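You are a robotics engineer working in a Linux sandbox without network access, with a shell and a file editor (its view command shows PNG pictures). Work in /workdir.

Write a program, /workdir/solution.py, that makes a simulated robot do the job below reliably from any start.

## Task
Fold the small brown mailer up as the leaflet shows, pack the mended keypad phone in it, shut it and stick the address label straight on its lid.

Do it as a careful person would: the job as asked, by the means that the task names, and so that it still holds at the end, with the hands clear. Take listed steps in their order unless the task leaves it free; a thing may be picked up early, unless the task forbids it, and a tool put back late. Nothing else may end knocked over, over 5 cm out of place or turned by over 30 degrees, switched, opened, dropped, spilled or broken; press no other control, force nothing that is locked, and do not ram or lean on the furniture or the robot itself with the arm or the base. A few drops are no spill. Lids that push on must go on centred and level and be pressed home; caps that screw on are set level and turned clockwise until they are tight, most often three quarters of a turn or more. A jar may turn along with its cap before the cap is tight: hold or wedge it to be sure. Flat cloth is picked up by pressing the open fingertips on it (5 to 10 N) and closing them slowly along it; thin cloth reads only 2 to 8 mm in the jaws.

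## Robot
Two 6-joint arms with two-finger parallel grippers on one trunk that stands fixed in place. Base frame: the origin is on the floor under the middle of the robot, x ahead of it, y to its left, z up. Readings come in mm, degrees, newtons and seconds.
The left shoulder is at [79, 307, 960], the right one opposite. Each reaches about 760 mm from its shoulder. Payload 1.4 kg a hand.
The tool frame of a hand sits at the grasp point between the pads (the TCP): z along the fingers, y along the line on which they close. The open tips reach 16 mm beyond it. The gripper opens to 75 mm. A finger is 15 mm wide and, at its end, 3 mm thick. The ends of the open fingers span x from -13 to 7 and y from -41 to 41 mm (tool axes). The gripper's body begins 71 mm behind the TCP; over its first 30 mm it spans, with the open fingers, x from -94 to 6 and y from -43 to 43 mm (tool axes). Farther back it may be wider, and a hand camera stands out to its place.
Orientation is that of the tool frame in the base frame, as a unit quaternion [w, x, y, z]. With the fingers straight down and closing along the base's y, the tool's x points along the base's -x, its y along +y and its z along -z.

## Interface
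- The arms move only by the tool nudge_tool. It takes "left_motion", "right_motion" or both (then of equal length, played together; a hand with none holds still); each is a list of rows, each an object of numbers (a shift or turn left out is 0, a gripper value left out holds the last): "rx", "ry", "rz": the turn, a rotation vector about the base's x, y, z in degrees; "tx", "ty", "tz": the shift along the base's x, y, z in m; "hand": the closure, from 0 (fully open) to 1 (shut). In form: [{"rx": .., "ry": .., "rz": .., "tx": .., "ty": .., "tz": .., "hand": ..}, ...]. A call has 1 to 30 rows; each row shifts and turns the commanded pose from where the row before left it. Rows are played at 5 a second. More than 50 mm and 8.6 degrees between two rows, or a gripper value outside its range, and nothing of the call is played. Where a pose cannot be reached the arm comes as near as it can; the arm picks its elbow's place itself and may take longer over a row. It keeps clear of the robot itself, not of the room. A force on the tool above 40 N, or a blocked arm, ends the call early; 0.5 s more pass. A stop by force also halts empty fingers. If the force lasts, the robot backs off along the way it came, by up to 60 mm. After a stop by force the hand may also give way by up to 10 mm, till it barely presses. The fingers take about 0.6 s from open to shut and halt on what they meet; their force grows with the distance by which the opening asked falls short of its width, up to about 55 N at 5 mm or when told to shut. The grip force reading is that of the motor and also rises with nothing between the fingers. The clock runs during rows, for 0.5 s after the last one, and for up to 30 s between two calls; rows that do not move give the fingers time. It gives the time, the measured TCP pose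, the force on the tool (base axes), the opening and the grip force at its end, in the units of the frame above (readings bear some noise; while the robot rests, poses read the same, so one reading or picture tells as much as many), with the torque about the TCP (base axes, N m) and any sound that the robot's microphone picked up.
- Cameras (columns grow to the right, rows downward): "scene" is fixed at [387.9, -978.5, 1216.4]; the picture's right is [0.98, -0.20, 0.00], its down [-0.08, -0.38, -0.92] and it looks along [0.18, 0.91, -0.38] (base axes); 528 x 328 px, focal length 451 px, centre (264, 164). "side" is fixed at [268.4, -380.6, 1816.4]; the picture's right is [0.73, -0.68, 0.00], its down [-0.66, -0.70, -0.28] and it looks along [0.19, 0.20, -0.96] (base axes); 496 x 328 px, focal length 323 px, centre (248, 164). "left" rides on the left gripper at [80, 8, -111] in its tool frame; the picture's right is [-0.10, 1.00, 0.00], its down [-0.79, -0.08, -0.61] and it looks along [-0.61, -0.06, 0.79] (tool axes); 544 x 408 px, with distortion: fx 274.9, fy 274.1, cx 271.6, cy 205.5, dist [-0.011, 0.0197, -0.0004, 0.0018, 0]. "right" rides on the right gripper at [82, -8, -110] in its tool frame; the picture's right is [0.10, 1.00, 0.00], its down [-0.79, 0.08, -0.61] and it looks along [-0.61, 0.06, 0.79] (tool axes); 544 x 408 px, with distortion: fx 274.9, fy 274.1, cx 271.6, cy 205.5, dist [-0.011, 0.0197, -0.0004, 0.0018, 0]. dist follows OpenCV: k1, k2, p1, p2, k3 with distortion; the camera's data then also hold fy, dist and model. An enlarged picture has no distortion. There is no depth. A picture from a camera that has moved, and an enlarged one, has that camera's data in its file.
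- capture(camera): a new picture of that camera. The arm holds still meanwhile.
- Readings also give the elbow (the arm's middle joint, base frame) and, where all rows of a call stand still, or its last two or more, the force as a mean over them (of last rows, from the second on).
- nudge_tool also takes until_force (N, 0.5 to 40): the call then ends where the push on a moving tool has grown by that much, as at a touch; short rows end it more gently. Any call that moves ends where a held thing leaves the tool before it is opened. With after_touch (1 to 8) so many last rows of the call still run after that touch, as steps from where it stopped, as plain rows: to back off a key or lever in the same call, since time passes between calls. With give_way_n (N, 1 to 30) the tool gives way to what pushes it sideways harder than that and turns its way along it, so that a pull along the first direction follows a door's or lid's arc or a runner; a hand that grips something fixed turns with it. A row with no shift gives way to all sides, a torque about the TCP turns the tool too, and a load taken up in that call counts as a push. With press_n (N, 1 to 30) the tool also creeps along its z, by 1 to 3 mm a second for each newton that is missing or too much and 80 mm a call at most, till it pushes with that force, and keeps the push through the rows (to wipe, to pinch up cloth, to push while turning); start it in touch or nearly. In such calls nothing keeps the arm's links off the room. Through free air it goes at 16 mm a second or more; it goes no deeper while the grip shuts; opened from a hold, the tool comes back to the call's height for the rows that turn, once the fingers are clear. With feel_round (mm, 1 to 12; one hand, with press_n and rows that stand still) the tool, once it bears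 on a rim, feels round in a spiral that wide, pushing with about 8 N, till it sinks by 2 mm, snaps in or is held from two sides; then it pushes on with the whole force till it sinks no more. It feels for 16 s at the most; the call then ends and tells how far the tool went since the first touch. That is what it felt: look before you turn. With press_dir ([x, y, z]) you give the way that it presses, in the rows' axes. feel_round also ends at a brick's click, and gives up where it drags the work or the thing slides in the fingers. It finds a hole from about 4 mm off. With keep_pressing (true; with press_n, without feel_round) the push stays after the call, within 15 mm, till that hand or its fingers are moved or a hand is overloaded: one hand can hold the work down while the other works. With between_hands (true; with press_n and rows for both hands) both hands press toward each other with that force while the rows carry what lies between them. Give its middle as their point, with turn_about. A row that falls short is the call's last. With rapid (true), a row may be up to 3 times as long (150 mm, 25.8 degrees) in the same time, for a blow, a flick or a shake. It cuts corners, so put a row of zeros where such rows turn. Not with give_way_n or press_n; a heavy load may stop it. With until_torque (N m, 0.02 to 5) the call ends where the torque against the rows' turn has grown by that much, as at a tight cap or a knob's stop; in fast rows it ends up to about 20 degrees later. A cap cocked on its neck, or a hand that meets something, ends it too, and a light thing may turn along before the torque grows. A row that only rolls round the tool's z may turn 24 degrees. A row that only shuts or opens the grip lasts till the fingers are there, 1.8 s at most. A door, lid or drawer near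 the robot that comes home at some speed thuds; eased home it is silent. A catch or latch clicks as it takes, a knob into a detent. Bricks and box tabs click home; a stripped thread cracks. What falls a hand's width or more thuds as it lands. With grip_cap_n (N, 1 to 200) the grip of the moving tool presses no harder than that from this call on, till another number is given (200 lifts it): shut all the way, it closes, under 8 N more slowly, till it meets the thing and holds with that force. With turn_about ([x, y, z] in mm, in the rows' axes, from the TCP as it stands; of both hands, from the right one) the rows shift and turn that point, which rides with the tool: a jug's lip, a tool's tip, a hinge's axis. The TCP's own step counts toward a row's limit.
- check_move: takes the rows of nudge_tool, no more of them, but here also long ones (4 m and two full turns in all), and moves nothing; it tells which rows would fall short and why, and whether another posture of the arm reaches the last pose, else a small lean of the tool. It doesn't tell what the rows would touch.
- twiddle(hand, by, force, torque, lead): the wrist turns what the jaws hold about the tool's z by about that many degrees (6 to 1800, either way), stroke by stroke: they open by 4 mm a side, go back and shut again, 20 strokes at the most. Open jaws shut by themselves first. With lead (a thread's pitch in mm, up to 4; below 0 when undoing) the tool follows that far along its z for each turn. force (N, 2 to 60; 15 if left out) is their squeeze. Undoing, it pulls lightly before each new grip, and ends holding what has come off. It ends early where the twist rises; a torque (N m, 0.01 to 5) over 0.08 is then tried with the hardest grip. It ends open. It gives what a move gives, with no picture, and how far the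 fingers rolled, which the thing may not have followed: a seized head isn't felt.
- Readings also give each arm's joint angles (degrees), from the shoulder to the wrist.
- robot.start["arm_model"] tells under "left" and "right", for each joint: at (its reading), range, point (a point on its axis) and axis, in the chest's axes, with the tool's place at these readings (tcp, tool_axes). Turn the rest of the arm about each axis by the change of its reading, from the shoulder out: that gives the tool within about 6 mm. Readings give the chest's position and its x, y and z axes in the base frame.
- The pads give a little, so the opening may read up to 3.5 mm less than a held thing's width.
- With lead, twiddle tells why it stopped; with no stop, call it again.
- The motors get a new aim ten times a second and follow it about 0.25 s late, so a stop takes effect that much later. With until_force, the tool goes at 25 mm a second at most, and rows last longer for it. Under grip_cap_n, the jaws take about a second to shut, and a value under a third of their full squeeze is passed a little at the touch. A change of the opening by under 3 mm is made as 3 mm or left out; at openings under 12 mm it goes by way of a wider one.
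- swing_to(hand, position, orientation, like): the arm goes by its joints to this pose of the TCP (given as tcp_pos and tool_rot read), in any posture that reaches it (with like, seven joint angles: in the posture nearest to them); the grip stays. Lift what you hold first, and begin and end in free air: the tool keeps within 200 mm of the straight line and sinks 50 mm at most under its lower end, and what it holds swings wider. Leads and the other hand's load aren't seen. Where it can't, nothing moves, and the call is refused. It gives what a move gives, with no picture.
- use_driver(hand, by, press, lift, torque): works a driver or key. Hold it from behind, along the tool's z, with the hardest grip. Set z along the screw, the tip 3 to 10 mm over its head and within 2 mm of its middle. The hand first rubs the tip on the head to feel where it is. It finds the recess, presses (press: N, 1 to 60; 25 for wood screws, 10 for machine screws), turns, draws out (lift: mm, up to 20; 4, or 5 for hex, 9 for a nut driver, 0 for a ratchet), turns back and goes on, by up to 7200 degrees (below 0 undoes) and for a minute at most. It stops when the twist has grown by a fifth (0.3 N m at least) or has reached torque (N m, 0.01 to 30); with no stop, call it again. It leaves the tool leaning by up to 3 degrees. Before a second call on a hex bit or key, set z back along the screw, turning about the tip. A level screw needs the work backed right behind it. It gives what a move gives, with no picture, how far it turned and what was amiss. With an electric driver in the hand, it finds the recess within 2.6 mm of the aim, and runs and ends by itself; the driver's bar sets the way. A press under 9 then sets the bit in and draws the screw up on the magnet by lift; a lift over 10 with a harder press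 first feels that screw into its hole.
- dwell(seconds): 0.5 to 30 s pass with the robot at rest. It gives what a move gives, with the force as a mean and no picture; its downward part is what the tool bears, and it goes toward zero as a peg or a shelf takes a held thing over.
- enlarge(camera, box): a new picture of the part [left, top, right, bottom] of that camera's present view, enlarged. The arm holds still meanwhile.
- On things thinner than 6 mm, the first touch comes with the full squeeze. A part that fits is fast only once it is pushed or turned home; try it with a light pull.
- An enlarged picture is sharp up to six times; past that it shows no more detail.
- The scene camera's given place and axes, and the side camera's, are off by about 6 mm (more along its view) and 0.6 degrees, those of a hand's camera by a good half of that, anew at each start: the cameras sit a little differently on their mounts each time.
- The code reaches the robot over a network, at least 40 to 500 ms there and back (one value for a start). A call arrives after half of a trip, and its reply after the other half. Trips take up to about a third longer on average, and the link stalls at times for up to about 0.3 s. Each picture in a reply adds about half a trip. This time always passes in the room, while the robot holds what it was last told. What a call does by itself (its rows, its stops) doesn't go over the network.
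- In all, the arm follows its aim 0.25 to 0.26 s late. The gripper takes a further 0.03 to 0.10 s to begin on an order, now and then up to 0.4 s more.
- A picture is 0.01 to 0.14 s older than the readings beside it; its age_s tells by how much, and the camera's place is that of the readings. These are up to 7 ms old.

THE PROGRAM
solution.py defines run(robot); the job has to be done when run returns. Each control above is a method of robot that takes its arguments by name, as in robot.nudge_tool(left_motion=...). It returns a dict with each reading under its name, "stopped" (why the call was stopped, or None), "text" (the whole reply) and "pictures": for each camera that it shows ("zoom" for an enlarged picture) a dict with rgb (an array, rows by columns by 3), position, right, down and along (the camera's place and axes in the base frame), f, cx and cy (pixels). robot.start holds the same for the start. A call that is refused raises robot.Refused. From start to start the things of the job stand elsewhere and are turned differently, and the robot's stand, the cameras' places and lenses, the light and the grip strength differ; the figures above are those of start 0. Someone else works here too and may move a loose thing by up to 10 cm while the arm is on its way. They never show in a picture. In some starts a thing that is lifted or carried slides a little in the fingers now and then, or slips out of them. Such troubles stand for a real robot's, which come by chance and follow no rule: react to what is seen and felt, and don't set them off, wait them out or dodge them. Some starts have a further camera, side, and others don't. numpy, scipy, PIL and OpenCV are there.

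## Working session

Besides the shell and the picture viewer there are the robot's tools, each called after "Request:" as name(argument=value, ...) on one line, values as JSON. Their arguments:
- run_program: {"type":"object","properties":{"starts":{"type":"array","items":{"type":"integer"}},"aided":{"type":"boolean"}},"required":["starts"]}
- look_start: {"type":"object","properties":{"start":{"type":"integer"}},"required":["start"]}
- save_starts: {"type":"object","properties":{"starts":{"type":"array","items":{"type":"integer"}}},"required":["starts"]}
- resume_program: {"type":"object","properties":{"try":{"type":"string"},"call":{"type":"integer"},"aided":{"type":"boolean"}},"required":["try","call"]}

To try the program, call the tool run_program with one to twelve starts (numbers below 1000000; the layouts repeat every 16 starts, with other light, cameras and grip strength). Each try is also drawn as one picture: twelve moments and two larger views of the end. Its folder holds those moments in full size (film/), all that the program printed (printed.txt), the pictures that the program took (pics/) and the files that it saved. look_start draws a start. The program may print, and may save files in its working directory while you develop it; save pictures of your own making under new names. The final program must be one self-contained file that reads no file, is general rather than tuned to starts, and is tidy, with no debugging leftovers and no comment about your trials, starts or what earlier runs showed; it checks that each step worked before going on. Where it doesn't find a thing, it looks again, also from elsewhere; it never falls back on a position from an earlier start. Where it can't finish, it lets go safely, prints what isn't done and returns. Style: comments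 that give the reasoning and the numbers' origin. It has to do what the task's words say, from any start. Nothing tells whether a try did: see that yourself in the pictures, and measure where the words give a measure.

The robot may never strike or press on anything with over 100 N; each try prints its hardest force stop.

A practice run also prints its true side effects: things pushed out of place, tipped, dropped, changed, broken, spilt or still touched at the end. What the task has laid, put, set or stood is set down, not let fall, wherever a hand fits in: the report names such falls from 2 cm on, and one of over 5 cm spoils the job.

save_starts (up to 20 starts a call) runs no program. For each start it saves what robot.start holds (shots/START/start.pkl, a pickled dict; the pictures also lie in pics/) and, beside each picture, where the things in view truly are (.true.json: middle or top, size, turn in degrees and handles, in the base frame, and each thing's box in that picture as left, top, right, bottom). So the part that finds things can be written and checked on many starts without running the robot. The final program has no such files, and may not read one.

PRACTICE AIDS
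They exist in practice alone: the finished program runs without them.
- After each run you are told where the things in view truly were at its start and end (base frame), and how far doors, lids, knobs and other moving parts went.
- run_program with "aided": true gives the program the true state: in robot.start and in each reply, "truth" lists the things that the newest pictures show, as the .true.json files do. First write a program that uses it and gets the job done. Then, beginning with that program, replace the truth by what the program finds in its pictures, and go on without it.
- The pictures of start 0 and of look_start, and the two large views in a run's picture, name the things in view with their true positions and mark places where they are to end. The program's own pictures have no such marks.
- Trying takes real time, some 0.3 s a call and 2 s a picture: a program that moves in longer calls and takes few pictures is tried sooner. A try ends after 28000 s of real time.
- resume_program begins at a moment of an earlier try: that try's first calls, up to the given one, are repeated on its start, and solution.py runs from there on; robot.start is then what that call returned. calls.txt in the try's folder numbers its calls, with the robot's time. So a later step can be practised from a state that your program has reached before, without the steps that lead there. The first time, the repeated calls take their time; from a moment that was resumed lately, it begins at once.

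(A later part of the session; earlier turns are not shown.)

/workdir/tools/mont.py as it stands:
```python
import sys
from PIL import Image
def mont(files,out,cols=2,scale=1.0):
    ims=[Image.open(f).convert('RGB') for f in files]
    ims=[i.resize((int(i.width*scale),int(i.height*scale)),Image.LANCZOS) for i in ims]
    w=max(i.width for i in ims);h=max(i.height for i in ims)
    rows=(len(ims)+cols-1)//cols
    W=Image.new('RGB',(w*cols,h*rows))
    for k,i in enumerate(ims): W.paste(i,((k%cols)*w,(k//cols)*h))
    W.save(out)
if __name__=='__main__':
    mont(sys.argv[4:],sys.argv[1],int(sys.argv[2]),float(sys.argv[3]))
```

```bash
cd /workdir && ls -la . dev tools && cat solution.py && cat dev/base.py dev/rig.py
```

```text
.:
total 40
drwxr-xr-x  9 agent agent 4096 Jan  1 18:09 .
drwxr-xr-x 22 root  root  4096 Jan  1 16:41 ..
drwxr-xr-x  3 agent agent 4096 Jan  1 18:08 dev
drwxr-xr-x  2 agent agent 4096 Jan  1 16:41 pics
drwxr-xr-x 22 agent agent 4096 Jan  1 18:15 runs
drwxr-xr-x 18 agent agent 4096 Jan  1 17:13 shots
-rw-r--r--  1 agent agent  290 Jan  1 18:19 solution.py
drwxr-xr-x  3 agent agent 4096 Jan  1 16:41 start0
drwxr-xr-x  2 agent agent 4096 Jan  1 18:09 tools
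drwxr-xr-x  2 agent agent 4096 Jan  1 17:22 view

dev:
total 52
drwxr-xr-x 3 agent agent  4096 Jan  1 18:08 .
drwxr-xr-x 9 agent agent  4096 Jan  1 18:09 ..
drwxr-xr-x 2 agent agent  4096 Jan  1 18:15 __pycache__
-rw-r--r-- 1 agent agent  2944 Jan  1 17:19 base.py
-rw-r--r-- 1 agent agent  3036 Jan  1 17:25 blank.py
-rw-r--r-- 1 agent agent  2567 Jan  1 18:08 card.py
-rw-r--r-- 1 agent agent   286 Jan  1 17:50 ex.py
-rw-r--r-- 1 agent agent  3522 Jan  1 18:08 geo.py
-rw-r--r-- 1 agent agent 11162 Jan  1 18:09 rig.py
-rw-r--r-- 1 agent agent  6961 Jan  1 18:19 steps.py

tools:
total 52
drwxr-xr-x 2 agent agent 4096 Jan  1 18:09 .
drwxr-xr-x 9 agent agent 4096 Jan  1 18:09 ..
-rwxr-xr-x 1 agent agent  216 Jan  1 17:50 dry.sh
-rw-r--r-- 1 agent agent 2844 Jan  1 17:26 fitarm.py
-rw-r--r-- 1 agent agent 2940 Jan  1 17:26 fitarm2.py
-rw-r--r-- 1 agent agent 2422 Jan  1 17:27 fitarm3.py
-rw-r--r-- 1 agent agent 1901 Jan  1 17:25 fric.py
-rwxr-xr-x 1 agent agent  255 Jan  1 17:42 last.sh
-rw-r--r-- 1 agent agent  941 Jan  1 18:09 layouts.py
-rw-r--r-- 1 agent agent  525 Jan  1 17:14 mont.py
-rw-r--r-- 1 agent agent  850 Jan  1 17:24 outl.py
-rw-r--r-- 1 agent agent  870 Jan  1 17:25 pnp.py
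-rw-r--r-- 1 agent agent  572 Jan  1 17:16 rect.py
import sys; sys.path.insert(0,'/workdir/dev')
from steps import *
def run(robot):
    g,kw=begin(robot,'019_start10','canon',10); j=Job(g,kw['M'])
    j.wing_pinch(-1); j.look('wing',(-80,150,20),35)
    if robot: save(g,'wing',M=j.M)
    j.back_wall(-1)
    if robot: save(g,'back',M=j.M)
import numpy as np, cv2, time, pickle
from scipy.spatial.transform import Rotation as Rot
np.set_printoptions(precision=1,suppress=True,linewidth=200)
HANDS=('left','right')
def rot(axis,deg):
    a=np.asarray(axis,float); return cv2.Rodrigues(a/np.linalg.norm(a)*np.radians(deg))[0]
def rv2R(v): return cv2.Rodrigues(np.asarray(v,float))[0]
def R2rv(R): return Rot.from_matrix(R).as_rotvec()
def pose(R=None,p=(0,0,0)):
    T=np.eye(4); T[:3,3]=p
    if R is not None: T[:3,:3]=R
    return T
def inv(T): return pose(T[:3,:3].T,-T[:3,:3].T@T[:3,3])
def app(T,P): return np.asarray(P,float)@T[:3,:3].T+T[:3,3]
def q2R(q): return Rot.from_quat([q[1],q[2],q[3],q[0]]).as_matrix()
def read_pose(r,h): return pose(q2R(r[h+'_tool_rot']),r[h+'_tcp_pos'])
def diff(A,B): return np.r_[A[:3,3]-B[:3,3],R2rv(A[:3,:3]@B[:3,:3].T)]
def pd(d): return np.r_[d[:3],np.degrees(d[3:])]
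DOWN=np.diag([-1.,1,-1])
IDX=[0,1,3,4,5,6]
class Kin:
    def __init__(s,m):
        s.at=np.radians(m['at'])[IDX]; s.lim=np.radians(m['range'])[IDX]
        s.pt=np.array(m['point'])[IDX]+[0,0,960]; s.ax=np.array(m['axis'])[IDX]; s.ax/=np.linalg.norm(s.ax,axis=1)[:,None]
        s.T0=pose(Rot.from_matrix(np.array(m['tool_axes']).T).as_matrix(),np.array(m['tcp'])+[0,0,960])
    def chain(s,q):
        R=np.eye(3);p=np.zeros(3);pts=np.empty((6,3));axs=np.empty((6,3));Ts=[]
        for i in range(6):
            pts[i]=R@s.pt[i]+p;axs[i]=R@s.ax[i]
            R=R@rv2R(s.ax[i]*(q[i]-s.at[i])); p=pts[i]-R@s.pt[i]; Ts.append(pose(R,p))
        return Ts[-1]@s.T0,pts,axs,Ts
    def fk(s,q): return s.chain(q)[0]
    def jac(s,q):
        T,pts,axs,_=s.chain(q); return T,np.vstack([np.cross(axs,T[:3,3]-pts).T,axs.T])
    def ik(s,T,q,iters=40,clip=True):
        W=np.array([1,1,1,200,200,200.]); q=np.array(q,float)
        for _ in range(iters):
            Tq,J=s.jac(q); e=diff(T,Tq)*W
            if np.abs(e).max()<0.01: break
            J=J*W[:,None]; dq=np.linalg.solve(J.T@J+np.eye(6)*10,J.T@e)
            q=q+dq*min(1,0.4/np.abs(dq).max())
            if clip: q=np.clip(q,s.lim[:,0],s.lim[:,1])
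        return q,np.linalg.norm(diff(T,s.fk(q))*W)
def read_q(r,h): return np.radians(r[h+'_joint angles'])[IDX]
def tool(z,x=None,y=None):
    z=np.array(z,float); z/=np.linalg.norm(z)
    if x is not None:
        x=np.array(x,float); x-=z*(x@z); x/=np.linalg.norm(x); y=np.cross(z,x)
    else:
        y=np.array(y,float); y-=z*(y@z); y/=np.linalg.norm(y); x=np.cross(y,z)
    return np.stack([x,y,z],1)
def campose(c): return pose(Rot.from_matrix(np.stack([c['right'],c['down'],c['along']],1)).as_matrix(),c['position'])
def project(c,T,P):
    d=app(inv(T),P); x=d[...,0]/d[...,2]; y=d[...,1]/d[...,2]
    if 'dist' in c:
        k1,k2,p1,p2,k3=c['dist']; r2=np.minimum(x*x+y*y,3); k=1+k1*r2+k2*r2*r2+k3*r2**3
        x,y=x*k+2*p1*x*y+p2*(r2+2*x*x), y*k+p1*(r2+2*y*y)+2*p2*x*y
    return np.stack([c['f']*x+c['cx'],c.get('fy',c['f'])*y+c['cy']],-1),d[...,2]
from blank import *
TABLE=740.; CARD=3.
RAD=np.pi/180
SAG=np.array([0,.045,-.07,.72,.85,0])*RAD
SLACK=np.array([-.165,-.07,-.04,-.02,-.06,-.03])*RAD
BAND=np.array([.2,1.0,.95,.75,.7,.6])*RAD
KP=np.array([80,80,80,10,10,10.])
TIP=np.array([0,0,16.])
def interp(A,B,n):
    d=diff(B,A); return [pose(rv2R(d[3:]*k/n)@A[:3,:3],A[:3,3]+d[:3]*k/n) for k in range(1,n+1)]
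def line(A,B,step=30,turn=6):
    d=diff(B,A); return interp(A,B,int(max(1,np.ceil(np.linalg.norm(d[:3])/step),np.ceil(np.linalg.norm(d[3:])/RAD/turn))))
def at(R,p,pt=TIP): return pose(R,np.asarray(p,float)-R@np.asarray(pt,float))
class Arm:
    def __init__(s,name,st):
        s.name=name; s.kin=Kin(st['arm_model'][name]); s.side=1 if name=='left' else -1
        s.q=s.kin.ik(read_pose(st,name),read_q(st,name),clip=False)[0]
        s.qc=s.q.copy(); s.Tc=read_pose(st,name)
        s.X=inv(s.Tc)@campose(st['pictures'][name])
        s.x=np.zeros(18); s.x[16]=-0.9; s.setcal(s.x)
        s.bias=np.zeros(6); s.band=BAND.copy(); s.P=np.tile(np.diag([.4,.2])**2*RAD**2,(6,1,1)); s.extra=np.zeros(6)
        s.dir=np.zeros(6); s.goal=s.pose(); s.qg=s.q.copy(); s.width=st[name+'_width']; s.grip=0.
    def setcal(s,x):
        s.x=x; O=pose(None,s.kin.pt[0]); s.base=O@pose(rv2R(x[15:18]*RAD),x[12:15])@inv(O); s.zero=x[:6]*RAD; s.mount=s.X@pose(rv2R(x[9:12]*RAD),x[6:9])
    def gravity(s,q):
        T,pts,axs,_=s.kin.chain(q)
        c=np.array([(pts[1]+pts[2])/2,(pts[2]+pts[3])/2,pts[4],pts[5],app(T,[-45,0,-110])]); m=np.array([1.47,.98,.47,.40,.55])
        d=((c[None]-pts[:,None])*(m*(np.arange(1,6)>=np.arange(6)[:,None]))[...,None]).sum(1)/1000
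        return -9.81*(axs[:,0]*d[:,1]-axs[:,1]*d[:,0])
    def bend(s,q,qc): return SAG*s.gravity(q)+SLACK*np.clip((qc-q)/BAND,-1,1)
    def pose(s): return s.base@s.kin.fk(s.q+s.zero+s.bend(s.q,s.qc))
    def tip(s): return app(s.pose(),TIP)
    def solve(s,T,seed):
        o=s.zero+SAG*s.gravity(seed); q,e=s.kin.ik(inv(s.base)@T,seed+o); return q-s.zero-SAG*s.gravity(q),e
    def bandat(s,q):
        d=s.band.copy(); d[1]+=0.13*RAD*(abs(s.gravity(q)[1])-7); return d
    def plan(s,path,forces):
        qs=s.q.copy(); sg=s.dir.copy(); q=s.qg; out=[]; s.moved=np.zeros(6); s.worst=0
        for T,F in zip(path,forces):
            q,e=s.solve(T,q); s.worst=max(s.worst,e); dq=q-SLACK*np.sign(q-qs)*0-qs; mv=np.abs(dq)>0.12*RAD
            s.moved=np.where(mv&(np.sign(dq)!=sg),0,s.moved)+np.abs(dq)*mv
            sg=np.where(mv,np.sign(dq),sg); qs=np.where(mv,q,qs)
            J=s.kin.jac(q)[1]; r=T[:3,:3]@(F[3:] if len(F)>3 else TIP); F=F[:3]
            out.append(q+s.bias+s.extra+sg*(s.bandat(q)*0.9-SLACK)+(J.T@np.r_[F,np.cross(r,F)])/1000/KP)
        s.dir=sg; s.qg=q; s.goal=path[-1]
        return out
    def read(s,r):
        s.q0=s.q; s.q=s.kin.ik(read_pose(r,s.name),read_q(r,s.name),clip=False)[0]; s.width=r[s.name+'_width']; s.force=np.array(r[s.name+'_ft_force'])
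    def learn(s):
        d=s.bandat(s.q)
        for i in range(6):
            s.P[i]+=np.diag([.12,.03])**2*RAD**2
            if s.moved[i]>0.8*RAD:
                H=np.array([1,s.dir[i]]); k=s.P[i]@H/(H@s.P[i]@H+(.2*RAD)**2); e=s.qc[i]-s.q[i]-s.bias[i]-s.dir[i]*d[i]
                e=np.clip(e,-RAD,RAD); s.bias[i]+=k[0]*e; s.band[i]+=k[1]*e; s.P[i]-=np.outer(k,H@s.P[i])
class Rig:
    def __init__(s,robot):
        s.robot=robot; st=robot.start; s.arms={h:Arm(h,st) for h in HANDS}; s.calls=0; s.last=st; s.cams={k:v for k,v in st["pictures"].items() if k not in HANDS}; s.left=s.arms['left']; s.right=s.arms['right']
    def __getstate__(s): return {k:v for k,v in s.__dict__.items() if k not in('robot',)}
    def call(s,name,**kw):
        r=getattr(s.robot,name)(**kw); s.calls+=1
        if 'left_tcp_pos' in r:
            s.last=r
            for a in s.arms.values(): a.read(r)
        return r
    def capture(s,cam):
        r=s.call('capture',camera=cam); s.truth=r.get('truth'); return r['pictures'][cam]
    def play(s,paths,grip={},force={},free=True,rest=1,**kw):
        """paths: hand -> list of true tool poses; grip: hand -> opening mm (or list); force: hand -> N the tip exerts (or list)"""
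        n=max(len(p) for p in paths.values()); cmd={}; gr={}
        for h,p in paths.items():
            a=s.arms[h]; p=list(p)+[p[-1]]*(n-len(p)); F=np.array(force.get(h,[0,0,0]),float); F=np.tile(F,(n,1)) if F.ndim==1 else np.vstack([F]+[F[-1:]]*(n-len(F)))
            qs=a.plan(p,F); cmd[h]=[a.Tc]+[a.kin.fk(q) for q in qs]; a.qc=qs[-1]
            if a.worst>2: log('  !! %s short by %.0f'%(h,a.worst))
            g=grip.get(h); g=[a.grip]*n if g is None else [1-g/75]*n if np.isscalar(g) else [1-v/75 for v in list(g)+[g[-1]]*(n-len(g))]
            gr[h]=np.clip(g,0,1); a.grip=gr[h][-1]; a.Tc=cmd[h][-1]
        rows={h:[] for h in paths}
        for k in range(n):
            ds={h:diff(cmd[h][k+1],cmd[h][k]) for h in paths}
            m=int(max(max(np.ceil(np.linalg.norm(d[:3])/49),np.ceil(np.linalg.norm(d[3:])/RAD/8.5),1) for d in ds.values()))
            for h,d in ds.items():
                rows[h]+=[dict(zip(('tx','ty','tz','rx','ry','rz','hand'),map(float,np.r_[d[:3]/m/1000,d[3:]/RAD/m,gr[h][k]])))]*m
        for h in paths: rows[h]+=[{'hand':float(gr[h][-1])}]*rest
        N=len(rows[h])
        for k in range(0,N,30):
            r=s.call('nudge_tool',**{h+'_motion':rows[h][k:k+30] for h in paths},**kw)
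            note=[l for l in r.get('text','').split('\n') if l and not l.startswith(('t:','left_','right_','chest')) and 'joints allow' not in l]
            if note and not (len(note)==1 and len(note[0])<40): log('  note#%d'%s.calls,' | '.join(note)[:600])
            if r['stopped']: log('  !! stopped',r['stopped']); break
        if free and not r['stopped']:
            for h in paths: s.arms[h].learn()
        return r
    def move(s,goals,step=30,turn=6,**kw):
        return s.play({h:line(s.arms[h].goal,T,step,turn) for h,T in goals.items()},**kw)
    def err(s,h,pt=TIP):
        a=s.arms[h]; return app(a.pose(),pt)-app(a.goal,pt)
    def settle(s,hands,tol=1.2,n=4,mask=(1,1,1),force={},**kw):
        for _ in range(n):
            todo=[h for h in hands if np.linalg.norm(s.err(h)*mask)>tol]
            if not todo: return True
            for h in todo:
                a=s.arms[h]; e=a.qg-SLACK*a.dir-a.q
                a.extra+=np.where(e*a.dir>0,e,0)
            s.play({h:[s.arms[h].goal] for h in todo},free=False,force=force,**kw)
        return False
    def views(s,h,M,n=7,seed=0):
        a=s.arms[h]; rng=np.random.default_rng(seed); c=app(M,[0,30,0]); out=[]; cand=[]
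        while len(cand)<60:
            az=rng.uniform(-30,110)*-a.side; R=rot([0,0,1],az)@rot([0,1,0],-rng.uniform(-15,45))@rot([1,0,0],rng.uniform(-30,30))@DOWN
            al=R@np.array([-0.45,0,0.89]); p=c+[*rng.uniform(-40,40,2),0]-al*rng.uniform(200,290)/-al[2]-R@np.array([80,0,-111.])
            if p[2]<860 or p[0]<200 or p[0]>520 or p[1]*a.side>330: continue
            T=pose(R,p); q,e=a.solve(T,a.q)
            if e>1 or np.min(np.minimum(q-a.kin.lim[:,0],a.kin.lim[:,1]-q))<0.15: continue
            cand.append((T,q))
        Q=np.array([q for _,q in cand]); Q=(Q-Q.mean(0))/Q.std(0); pick=[int(np.argmax((Q**2).sum(1)))]
        while len(pick)<n: pick.append(int(np.argmax(np.min([((Q-Q[k])**2).sum(1) for k in pick],0))))
        pick.sort(key=lambda k:cand[k][1][5])
        return [cand[k][0] for k in pick]
    def calibrate(s,M):
        obs=[]
        for h,a in s.arms.items():
            for T in s.views(h,M):
                s.move({h:T},step=40,turn=7,grip={h:0},rest=2); c=s.capture(h)
                Tc,med,n=fit_cam(c,inv(M)@a.pose()@a.mount)
                if med<0.3 and n>100: obs.append((a,a.q+a.bend(a.q,a.qc),Tc,fit_cam.info))
                else: log('  bad view',h,med,n)
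            s.home([h])
        M=s.solve_cal(M,obs); return M
    def solve_cal(s,M0,obs):
        sig=np.r_[2,2,1,np.tile(np.r_[[2]*6,3,3,3,.3,.3,.3,10,10,5,1,1,1],2)]; x0=np.zeros(39); x0[3+16]=x0[21+16]=-0.9; x=x0.copy()
        for it in range(4):
            M=M0@pose(rot([0,0,1],x[2]),[x[0],x[1],0]); A=[];b=[];R=[]
            for k,a in enumerate(s.arms.values()): a.setcal(x[3+18*k:21+18*k].copy())
            for a,q,Tc,info in obs:
                T,J=a.kin.jac(q+a.zero); T=a.base@T; C=T@a.mount
                def local(J,p0): return np.vstack([C[:3,:3].T@(J[:3]+np.cross(J[3:].T,C[:3,3]-p0).T),C[:3,:3].T@J[3:]*200])
                Jq=local(J,T[:3,3])*RAD; B=np.zeros((6,39)); k=3+18*HANDS.index(a.name); unit=np.diag([1,1,1,RAD,RAD,RAD])
                B[:,k:k+18]=np.hstack([Jq,np.diag([1,1,1]+[200*RAD]*3),local(unit,a.kin.pt[0])])
                JM=np.zeros((6,3));JM[:3,:2]=M[:3,:2];JM[5,2]=RAD; B[:,:3]=-local(JM,M[:3,3])
                D=inv(C)@M@Tc; e=np.r_[D[:3,3],R2rv(D[:3,:3])*200]
                Lw=np.linalg.inv(np.linalg.cholesky(np.linalg.inv(info)*.36+Jq@Jq.T*.05**2+np.eye(6)*.01))
                A.append(Lw@B);b.append(Lw@e);R.append(pd(diff(M@Tc@inv(a.mount),T)))
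            x=x+np.linalg.lstsq(np.vstack(A+[np.diag(1/sig)]),np.concatenate(b+[(x0-x)/sig]),rcond=None)[0]
        for a in s.arms.values(): a.goal=a.pose(); a.qg=a.q.copy(); log('cal',a.name,a.x)
        log('cal rms',np.round(np.sqrt((np.array(R)**2).mean(0)),2).tolist(),len(obs))
        return M
    def home(s,hands=HANDS):
        s.move({h:pose(s.arms[h].goal[:3,:3],np.r_[s.arms[h].goal[:2,3],max(s.arms[h].goal[2,3],920)]) for h in hands},step=40,rest=0)
        s.move({h:pose(DOWN,[280,s.arms[h].side*400,980]) for h in hands},step=45,turn=7)
LOG=[]
def log(*a):
    with open('log.txt','a') as f: print(*a,file=f)
def save(rig,name,**kw):
    pickle.dump((rig,kw),open(f'ck_{name}.pkl','wb')); log('== checkpoint',name,'call',rig.calls,'t',rig.last['t'])
def load(robot,path):
    rig,kw=pickle.load(open(path,'rb')); rig.robot=robot; return rig,kw
def true_mailer(truth):
    m=[t for t in truth if t['name']=='small brown mailer'][0]
    return pose(rot([0,0,1],m['yaw']),m['centre'][:2]+[TABLE+CARD])
def fit_fixed(c,M):
    """fixed camera's pose in the world from the flat blank"""
    return M@fit_cam(c,inv(M)@campose(c))[0]
SHORT={'right ':'R','left ':'L','front ':'f','back ':'b','inner wall':'in','outer wall':'out','wall top':'top','lid wing':'wing','tuck flap':'tuck','fwall':'front','bwall':'back'}
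def angles(g,tag='',cams=('side',)):
    A={};m=None
    for c in cams:
        g.capture(c)
        for t in g.truth or []:
            if 'now' in t:
                n=t['name'][19:]
                for k,v in SHORT.items(): n=n.replace(k,v)
                A[n]=int(t['now'])
            if t['name']=='small brown mailer': m=t; g.mtruth=[t]
    log('   [%s #%d]'%(tag,g.calls),m and (m['centre'],m['yaw'],m['tilt']),' '.join('%s=%d'%kv for kv in sorted(A.items()) if abs(kv[1])>0),'| seen',len(A))
    return A
def zoom(g,cam,P,half):
    c=g.cams[cam]; uv=project(c,campose(c),np.array(P,float))[0]; H,W=c['rgb'].shape[:2]; w=half*W/H
    u=np.clip(uv[0],w,W-w); v=np.clip(uv[1],half,H-half)
    r=g.call('enlarge',camera=cam,box=[int(u-w),int(v-half),int(u+w),int(v+half)]); g.truth=r.get('truth'); return r['pictures']['zoom']
```

```bash
cd /workdir && cat dev/geo.py dev/card.py dev/ex.py
```

```text
from rig import *
def hand_spheres(w=75):
    S=[]
    for sy in (-1,1):
        for z in (13,5,-5,-17,-30,-44,-60):
            th=3+(16-z)*0.2; x0=-13-max(0,4-z)*1.05 if z<10 else -5
            for x in np.linspace(6-th/2,x0+th/2,int(max(2,(6-x0)/max(th,8)+1))): S.append([x,sy*(w/2+th/2),z,th/2+1])
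    for x in (-80,-56,-32,-8):
        for y in (-36,-12,12,36): S.append([x,y,-82,15])
    for z in (-110,-135,-160,-185): S.append([-44,0,z,31])
    for x in (0,20,40,60): S.append([x,0,-113,7])
    S.append([88,0,-120,24])
    return np.array(S)
def body(a,q,w):
    T,pts,axs,_=a.kin.chain(q); S=hand_spheres(w); out=[np.c_[app(T,S[:,:3]),S[:,3]]]
    c=app(T,[-44,0,-169]); d=pts[4]-c; d-=T[:3,2]*(d@T[:3,2]); d/=np.linalg.norm(d)
    out.append([[*(c+d*50),33],[*(c+d*70),33],[*pts[3],42],[*((pts[3]+pts[4])/2),35]])
    out.append([[*(pts[3]+(pts[2]-pts[3])*t),40] for t in (.2,.4,.6,.8,1)])
    return np.vstack(out)
def gap(A,B): 
    D=np.linalg.norm(A[:,None,:3]-B[None,:,:3],axis=2)-A[:,None,3]-B[None,:,3]; i,j=np.unravel_index(D.argmin(),D.shape); return D[i,j],i,j
def reach(a,T):
    best=None
    for q0 in (np.radians([-35*a.side,20,100,60,90,0]),a.q):
        q,e=a.kin.ik(T,q0,iters=60)
        m=np.min(np.minimum(q-a.kin.lim[:,0],a.kin.lim[:,1]-q))/RAD-e
        if best is None or m>best[1]: best=(q,m)
        if e<1: break
    return best
class Dry:
    """stands in for the robot: reports reach and clearance only"""
    class Refused(Exception): pass
def dry(g):
    def call(name,**kw):
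        g.calls+=1
        if name=='nudge_tool':
            for a in g.arms.values(): a.q=a.qg.copy(); a.width=75*(1-a.grip); a.force=np.zeros(3)
            d,i,j=gap(*[body(a,a.q,a.width) for a in g.arms.values()])
            m=[np.min(np.minimum(a.q-a.kin.lim[:,0],a.kin.lim[:,1]-a.q))/RAD for a in g.arms.values()]
            if d<25 or min(m)<6: log('  dry #%d gap %.0f (%d,%d) margins %.0f %.0f'%(g.calls,d,i,j,*m),g.left.q/RAD,g.right.q/RAD)
        return dict(g.last,pictures={k:None for k in('left','right','side','scene','zoom')},truth=[],stopped=None)
    g.call=call
    for a in g.arms.values(): a.learn=lambda:0
def body_gap(B):
    return np.min(np.hypot(np.maximum(B[:,0]-170,0),np.maximum(B[:,2]-852,0))-B[:,3])
def quality(a,Ts,w=75,other=None):
    m=99
    for T in Ts:
        q,e=reach(a,T); B=body(a,q,w); m=min(m,e,body_gap(B))
        if other is not None: m=min(m,gap(B,other)[0]-8)
        if m<-5: break
    return m
from card import *
def hold_rot(side,lean,back,spin):
    """side +1: right hand. lean: body towards own side; back: body towards the robot; spin 0: camera towards the robot, 90: camera outwards"""
    return rot([1,0,0],back)@rot([0,1,0],side*lean)@rot([0,0,1],side*spin)@tool([0,0,-1],x=[0,-1,0])
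def rate(a,M,items,w=0,other=None,tipskip=14):
    """items: (tool pose in mailer frame, angles, panels to skip)"""
    out=dict(reach=99,body=99,card=99,other=99,table=99); worst=None
    for T,A,skip in items:
        q,e=reach(a,M@T); out['reach']=min(out['reach'],e)
        if e<-3: break
        B=body(a,q,w); out['body']=min(out['body'],body_gap(B))
        if other is not None: out['other']=min(out['other'],gap(B,other)[0])
        Bm=np.c_[app(inv(M),B[:,:3]),B[:,3]]; loc=app(inv(T),Bm[:,:3]); Bm=Bm[loc[:,2]<16-tipskip]
        out['table']=min(out['table'],(Bm[:,2]-Bm[:,3]+3).min())
        c=card_gap(Bm,A,skip); n=min(c,key=c.get)
        if c[n]<out['card']: out['card']=c[n]; worst=n
    return {k:int(v) for k,v in out.items()},worst
from rig import *
# name: parent, point on the crease, outward direction when flat, outline (flat coordinates)
def _panels():
    P={'base':(None,None,None,[(-93,-54),(93,-54),(93,54),(-93,54)]),
       'front':('base',(0,-54),(0,-1),[(-90.8,-54),(-90.8,-102),(-11,-102),(-8,-94),(0,-91),(8,-94),(11,-102),(90.8,-102),(90.8,-54)]),
       'back':('base',(0,54),(0,1),[(90.8,54),(90.8,101.7),(-90.8,101.7),(-90.8,54)]),
       'lid':('back',(0,102),(0,1),[(82.4,102),(82.4,206.5),(-82.4,206.5),(-82.4,102)]),
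       'tuck':('lid',(0,207),(0,1),[(77.5,207),(77.5,228.5),(75.2,235.8),(70.8,242),(64.6,246.2),(57.5,248.4),(-57.5,248.4),(-64.6,246.2),(-70.8,242),(-75.2,235.8),(-77.5,228.5),(-77.5,207)])}
    ear=[(90,57.3),(137,57.3),(140,60.5),(140,84.4),(114,98.4),(90,100)]
    half={'fear':('front',90,[(x,-y) for x,y in ear[::-1]]),'bear':('back',90,ear),
          'out':('base',93,[(93,-55.1),(141,-55.1),(141,55.1),(93,55.1)]),
          'top':('out',141,[(141,-51.6),(148,-51.3),(148,51.3),(141,51.6)]),
          'in':('top',148,[(148,-51.3),(194.3,-48.5),(194.3,-38),(196.4,-36.5),(196.4,-20.5),(194.3,-19),(194.3,19),(196.4,20.5),(196.4,36.5),(194.3,38),(194.3,48.5),(148,51.3)]),
          'wing':('lid',82,[(82,105.5),(89,106.8),(100,113.9),(109.6,126.3),(116.4,139.3),(121,149.3),(121,186.5),(82,200.2)])}
    for S,s in (('R',1),('L',-1)):
        for n,(par,x,poly) in half.items(): P[S+n]=(S+par if par in half else par,(s*x,0),(s,0),[(s*a,b) for a,b in poly[::s]])
    return {n:(a,b,c,np.array(d,float)) for n,(a,b,c,d) in P.items()}
PANELS=_panels(); CREASES=[n for n in PANELS if n!='base']
def frames(A):
    """flat coordinates -> mailer frame (top face of the base z=0), per panel"""
    T={}
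    for n,(par,p,o,_) in PANELS.items():
        if par is None: T[n]=np.eye(4); continue
        R=rot([o[1],-o[0],0],A.get(n,0)); c=np.array([*p,-1.5]); T[n]=T[par]@pose(R,c-R@c)
    return T
def poly_dist(poly,p):
    a=poly[None]; e=np.roll(poly,-1,0)[None]-a; d=p[:,None]-a
    t=np.clip((d*e).sum(2)/(e*e).sum(2),0,1); D=np.linalg.norm(d-t[...,None]*e,axis=2).min(1)
    cr=((a[...,1]>p[:,None,1])!=(a[...,1]+e[...,1]>p[:,None,1]))&(d[...,0]<e[...,0]*d[...,1]/np.where(e[...,1]==0,1,e[...,1]))
    return np.where(cr.sum(1)%2==1,0,D)
def card_gap(B,A,skip=()):
    """B: spheres in the mailer frame; per panel clearance"""
    out={}
    for n,T in frames(A).items():
        if n in skip: continue
        p=app(inv(T),B[:,:3]); out[n]=(np.hypot(poly_dist(PANELS[n][3],p[:,:2]),np.maximum(np.abs(p[:,2]+1.5)-1.5,0))-B[:,3]).min()
    return out
from geo import *
import os
def begin(robot,run,ck,start):
    g,kw=load(robot,f'/workdir/runs/{run}/ck_{ck}.pkl')
    g.cams={k:v for k,v in pickle.load(open(f'/workdir/shots/{start}/start.pkl','rb'))['pictures'].items() if k not in HANDS}
    if robot is None: dry(g)
    return g,kw
```

```bash
cd /workdir && cat dev/steps.py dev/blank.py; cat tools/dry.sh tools/last.sh
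```

```text
from ex import *
Z=np.array([0,0,1.])
def shift(T,d): return pose(T[:3,:3],T[:3,3]+d)
class Job:
    def __init__(s,g,M): s.g=g; s.M=M; s.A={}
    def look(s,tag='',P=(0,0,20),half=45,cams=('side',)):
        g=s.g
        if g.robot is None: return {}
        if half: zoom(g,'scene',app(s.M,P),half)
        A=angles(g,tag,cams); s.A.update(A)
        try: s.M=true_mailer(g.mtruth)
        except Exception: pass
        return A
    def tip(s,h,pt=TIP): return app(inv(s.M)@s.g.arms[h].pose(),pt)
    def jgo(s,goals,**kw):
        """joint-space move to poses in the world"""
        g=s.g; P={}
        for h,T in goals.items():
            a=g.arms[h]; q1=a.solve(T,reach(a,T)[0])[0]; q0=a.qg
            n=int(max(1,np.ceil(np.abs(q1-q0).max()/RAD/7),np.ceil(np.linalg.norm(T[:3,3]-a.goal[:3,3])/40)))
            P[h]=[a.base@a.kin.fk(q+a.zero+SAG*a.gravity(q)) for q in np.linspace(q0,q1,n+1)[1:-1]]+[T]
        return g.play(P,**kw)
    def go(s,h,R,p,pt=TIP,**kw): return s.g.move({h:s.M@at(R,p,pt)},**kw)
    def path(s,h,R,pts,pt=TIP,step=8,**kw):
        a=s.g.arms[h]; T=a.goal; out=[]
        for k,p in enumerate(pts):
            T1=s.M@at(R[k] if isinstance(R,list) else R,p,pt); out+=line(T,T1,step,5); T=T1
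        return s.g.play({h:out},**kw)
    def rise(s,h,d,**kw): return s.g.move({h:shift(s.g.arms[h].goal,s.M[:3,:3]@np.array(d,float))},**{'step':20,'free':False,**kw})
    def hold(s,h,R,p,N=12,up=(0,0,70),w=0):
        g=s.g; s.jgo({h:s.M@at(R,np.add([*p,0],up))},grip={h:w},grip_cap_n=20)
        s.go(h,R,[*p,8],step=15,rest=0); s.go(h,R,[*p,1],step=4,free=False,force={h:[0,0,-N]}); log('hold',h,s.tip(h),g.arms[h].force)
    def pinch(s,h,edge,out,squeeze,press,tilt,flip,lean):
        g=s.g; a=g.arms[h]; out=np.array([*out,0.]); E=s.M@pose(np.stack([np.cross(-out,Z),-out,Z],1),[*edge,0])  # y inward
        def RR(t): return rot([1,0,0],t)@rot([0,1,0],lean)@tool([0,0,-1],x=[flip,0,0])
        sg=np.sign(RR(0)[1,1]); inner=lambda w:np.array([0,sg*w/2,16]); tip=lambda pt:app(inv(E)@a.pose(),pt)
        def show(tag):
            w=a.width; log(' ',tag,'inner',tip(inner(w)),'outer',tip(inner(-w)),'w',w,a.force,g.last[h+'_grip_force'])
        F=lambda n,share=1,w=70:{h:[0,0,-n,*inner(w*share)]}
        s.jgo({h:E@at(RR(2.5),[0,70,70],inner(75))},grip={h:75},grip_cap_n=200)
        g.move({h:E@at(RR(2.5),[0,70,8],inner(75))},step=12)
        g.move({h:E@at(RR(2.5),[0,70,0],inner(75))},step=4,free=False,force=F(6,.2)); show('down')
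        g.play({h:[a.goal]*3},grip={h:0},free=False,force=F(8,.2),grip_cap_n=6); show('closed')
        w=a.width; p=tip(inner(w)); p[2]=0
        g.play({h:[E@at(RR(2.5),p,inner(w))]},free=False,force=F(press,.75),rest=0)
        g.move({h:E@at(RR(tilt),p,inner(w-3))},turn=4,free=False,force=F(press),grip_cap_n=squeeze); show('tilt')
        w=a.width; p=tip(inner(w)); p[2]=0
        g.play({h:[E@at(RR(tilt),p+[0,0,z],inner(v)) for v,z in ((w,2),(w+4,8))]},grip={h:[w,min(75,w+4)]},free=False,rest=0)
        g.move({h:E@at(RR(tilt/2),p+[0,0,70],inner(75))},grip={h:75},step=20)
    def drag(s,h,goal,p=(0,10),N=3):
        g=s.g; a=g.arms[h]; R=hold_rot(-a.side,8,0,45); M0=s.M
        s.jgo({h:M0@at(R,[*p,70])},grip={h:75},grip_cap_n=200)
        s.go(h,R,[*p,8],step=15,rest=0); s.go(h,R,[*p,0],step=4,free=False,force={h:[0,0,-N]})
        d=goal[:3,3]-M0[:3,3]; n=int(max(2,np.linalg.norm(d)/8,abs(diff(goal,M0)[5])/RAD/3)); T0=a.pose(); f0=a.force
        fr=np.r_[d[:2]/np.linalg.norm(d)*0.5*N,-N]
        g.play({h:[m@at(R,[*p,0]) for m in interp(M0,goal,n)]},free=False,force={h:fr})
        log('drag',f0,a.force,'hand',pd(diff(a.pose(),T0)),'want',pd(diff(a.goal,T0)))
        s.M=a.pose()@inv(T0)@M0; s.M=pose(rot(Z,np.degrees(np.arctan2(s.M[1,0],s.M[0,0]))),[*s.M[:2,3],743]); log(' expected',s.M[:3,3],np.degrees(np.arctan2(s.M[1,0],s.M[0,0])))
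        if g.robot is None: s.M=goal
        g.move({h:shift(a.pose(),[0,0,8])},free=False,rest=0); s.rise(h,[0,0,70])
    def drag2(s,goal,pts=((-115,10),(115,10)),N=3):
        g=s.g; M0=s.M; R={h:hold_rot(-g.arms[h].side,15,0,0) for h in HANDS}; Rw={h:goal[:3,:3]@R[h] for h in HANDS}; p=dict(zip(HANDS,pts))
        W=lambda m,z:{h:at(Rw[h],app(m,[*p[h],z])) for h in HANDS}
        s.jgo(W(M0,70),grip={h:0 for h in HANDS},grip_cap_n=20)
        g.move(W(M0,8),step=15,rest=0); g.move(W(M0,0),step=4,free=False,force={h:[0,0,-N] for h in HANDS})
        n=int(max(2,max(np.linalg.norm(W(goal,0)[h][:3,3]-W(M0,0)[h][:3,3]) for h in HANDS)/8)); t0={h:g.arms[h].tip() for h in HANDS}
        ms=[M0]+interp(M0,goal,n); F={}
        for h in HANDS:
            d=np.diff([app(m,[*p[h],0]) for m in ms],axis=0); F[h]=d/np.linalg.norm(d,axis=1)[:,None]*0.5*N+[0,0,-N]
        g.play({h:[W(m,0)[h] for m in ms[1:]] for h in HANDS},free=False,force=F)
        for h in HANDS: log('drag',h,g.arms[h].tip()-t0[h],'want',app(goal,[*p[h],0])-app(M0,[*p[h],0]),g.arms[h].force)
        s.M=goal
        g.move({h:shift(g.arms[h].pose(),[0,0,10]) for h in HANDS},free=False,rest=0); g.move(W(goal,80),free=False)
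    def park(s,h,z=170):
        a=s.g.arms[h]; s.jgo({h:s.M@at(hold_rot(-a.side,15,10,0),[-a.side*230,-40,z])})
    def wing_pinch(s,side):
        s.pinch(HANDS[side>0],(121*side,165),(side,0),15,24,-25,-side,-25*side)
    def run_keys(s,h,keys,pt,check=True,step=8,**kw):
        """keys: (R, p, angles)"""
        a=s.g.arms[h]; o=s.g.arms[HANDS[h=='left']]
        if s.g.robot is None and check:
            for R,p,A in keys: log('  key',np.array(p),*rate(a,s.M,[(at(R,p,pt),A,('base',))],w=abs(pt[1])*2,other=body(o,o.q,o.width),tipskip=25))
        r=s.path(h,[k[0] for k in keys],[k[1] for k in keys],pt,step=step,free=False,**kw); log(' at',s.tip(h,pt),'want',np.array(keys[-1][1]),a.force); return r
    def back_wall(s,side,top=128):
        g=s.g; h=HANDS[side>0]; o=HANDS[side<0]; m=np.array([side,1,1]); S='LR'[side>0]
        R0=hold_rot(side,60,3,0); F=np.array([0,-37.5*np.sign(R0[2,1]),16])
        s.jgo({h:s.M@at(R0,m*[140,165,50],F)},grip={h:75},grip_cap_n=200)
        s.hold(o,hold_rot(-side,25,42,100),(-25*side,0),14)
        s.path(h,R0,[m*[135,165,8]],F,step=15); s.path(h,R0,[m*[130,165,0]],F,step=4,free=False,force={h:[0,0,-1,*F]}); log('down',s.tip(h,F),g.arms[h].force)
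        s.path(h,R0,[m*[106,165,0]],F,step=4,free=False,force={h:[0,0,-1,*F]}); log('in',s.tip(h,F),g.arms[h].force); s.look('in',m*(80,150,20),35)
        def key(th,X,r,lean,spin): return hold_rot(side,lean,0,spin),m*[X,54+r*np.cos(th*RAD)+5*np.sin(th*RAD),r*np.sin(th*RAD)-5*np.cos(th*RAD)],{'back':th,S+'wing':30}
        for seg in ([(12,100,110,64,8),(25,84,110,66,20)],[(38,76,108,64,30),(50,75,105,60,40)],[(65,75,100,58,48),(82,75,88,55,55)],[(95,78,52,52,60),(108,78,40,50,60),(top,78,38,50,60)]):
            s.run_keys(h,[key(*x) for x in seg],F); s.look('',(0,60,70),70)
        s.run_keys(h,[key(100,78,42,50,60),key(80,80,48,50,60),key(80,160,80,50,60)],F,step=12); s.look('off',(0,60,70),70)
from base import *
from scipy.optimize import least_squares
# right half of the outline, from the front notch to the tuck flap's middle
HALF=[(0,-91.1),(5.6,-92.6),(9.6,-96.6),(11.1,-102),(90.8,-102),(90.8,-100),(114,-98.4),(140,-84.4),(140,-60.5),(137,-57.3),
      (137,-55.1),(142,-55.1),(142,-51.6),(194.3,-48.5),(194.3,-38),(196.4,-36.5),(196.4,-20.5),(194.3,-19),(194.3,19),(196.4,20.5),(196.4,36.5),(194.3,38),(194.3,48.5),(142,51.6),(142,55.1),(137,55.1),
      (137,57.3),(140,60.5),(140,84.4),(114,98.4),(90.8,100),(90.8,101.5),(83,101.5),(83,105.5),(89,106.8),(100,113.9),(109.6,126.3),(116.4,139.3),(121,149.3),(121,186.5),(82.4,200.2),(82.4,206.3),(77.5,206.3),(77.5,228.5),(75.2,235.8),(70.8,242),(64.6,246.2),(57.5,248.4),(0,248.4)]
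OUT=np.array(HALF+[(-x,y) for x,y in HALF[-2:0:-1]])
def samples(poly,step=4,closed=True):
    P=[];N=[]
    for a,b in zip(poly,np.roll(poly,-1,0)):
        L=np.linalg.norm(b-a)
        if L<5: continue
        t=(b-a)/L; n=max(1,int(L/step))
        for k in range(n): P.append(a+(b-a)*(k+.5)/n);N.append([t[1],-t[0]])
    return np.array(P),np.array(N)
def brown(rgb):
    f=rgb.astype(np.float32)+4
    return np.log(f[...,0]/f[...,2])
def bil(img,uv):
    return cv2.remap(img,uv[...,0].astype(np.float32),uv[...,1].astype(np.float32),cv2.INTER_LINEAR,borderMode=cv2.BORDER_REPLICATE)
def fit_cam(c,Tc,off=0.5,ret=False,outline=None):
    """Tc: camera pose in the blank frame (top face z=0)"""
    P,N=samples(OUT if outline is None else outline); P3=np.c_[P,0*P[:,0]]; Q3=np.c_[P+N,0*P[:,0]]; T3=np.c_[P+N[:,::-1]*[-1,1],0*P[:,0]]
    rgb=c['rgb'].astype(np.float32); H,W=rgb.shape[:2]
    B=cv2.GaussianBlur(brown(c['rgb']),(0,0),0.7); lum=cv2.GaussianBlur(rgb.mean(2),(0,0),1)
    dark=cv2.morphologyEx((rgb.max(2)<60).astype(np.uint8),cv2.MORPH_OPEN,np.ones((5,5))); dark=cv2.dilate(dark,np.ones((9,9))).astype(np.float32)
    D=cv2.GaussianBlur(rgb[...,0]-rgb[...,2],(0,0),0.6)
    for rng_ in (40,25,12,6,4,3,3):
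        uv,z=project(c,Tc,P3); t=project(c,Tc,T3)[0]-uv; t/=np.linalg.norm(t,axis=1)[:,None]; n=t[:,::-1]*[1,-1]
        n*=np.sign(((project(c,Tc,Q3)[0]-uv)*n).sum(1))[:,None]
        ok=(z>20)&(uv[:,0]>4)&(uv[:,0]<W-4)&(uv[:,1]>4)&(uv[:,1]<H-4)
        s=np.arange(-rng_-1,rng_+1.01,0.25); pts=uv[:,None]+s[None,:,None]*n[:,None]-off
        pr=bil(D,pts); g=(pr[:,:-8]-pr[:,8:]); g=g*(bil(dark,pts)[:,4:-4]<0.5); sm=s[4:-4]
        k=g.argmax(1); gm=g.max(1); w=np.clip(g-0.6*gm[:,None],0,None)*(np.abs(sm[None]-sm[k][:,None])<2.5); d=(w*sm).sum(1)/(w.sum(1)+1e-9)
        ok&=(gm>12)&(bil(dark,(uv+d[:,None]*n)[None])[0]<0.1)
        tgt=uv+d[:,None]*n
        def res(x): return ((project(c,Tc@pose(rv2R(x[3:]/200),x[:3]),P3[ok])[0]-tgt[ok])*n[ok]).sum(1)
        r=least_squares(res,np.zeros(6),loss='cauchy',f_scale=max(0.4,rng_/8))
        Tc=Tc@pose(rv2R(r.x[3:]/200),r.x[:3])
    e=res(r.x*0)
    fit_cam.info=r.jac.T@r.jac
    if ret: return Tc,P[ok],N[ok],e,np.abs(((project(c,Tc,Q3)[0]-uv)*n).sum(1))[ok]
    return Tc,np.median(np.abs(e)),ok.sum()
#!/bin/bash
mkdir -p /tmp/dry; cd /tmp/dry; rm -f log.txt; touch log.txt; python3 -c "
import sys; sys.path.insert(0,'/workdir'); import solution; solution.run(None)"; grep -E "${1:-!!|dry}" log.txt | head -${2:-30}
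#!/bin/bash
# usage: last.sh [pattern] [cols] [scale]
cd /workdir; D=$(ls -d runs/* | tail -1); echo $D; cat $D/log.txt; tail -5 $D/printed.txt
[ -n "$1" ] && python3 tools/mont.py view/a.png ${2:-3} ${3:-1} $(ls $D/pics/*$1.png | grep -v '/000_')
exit 0
```

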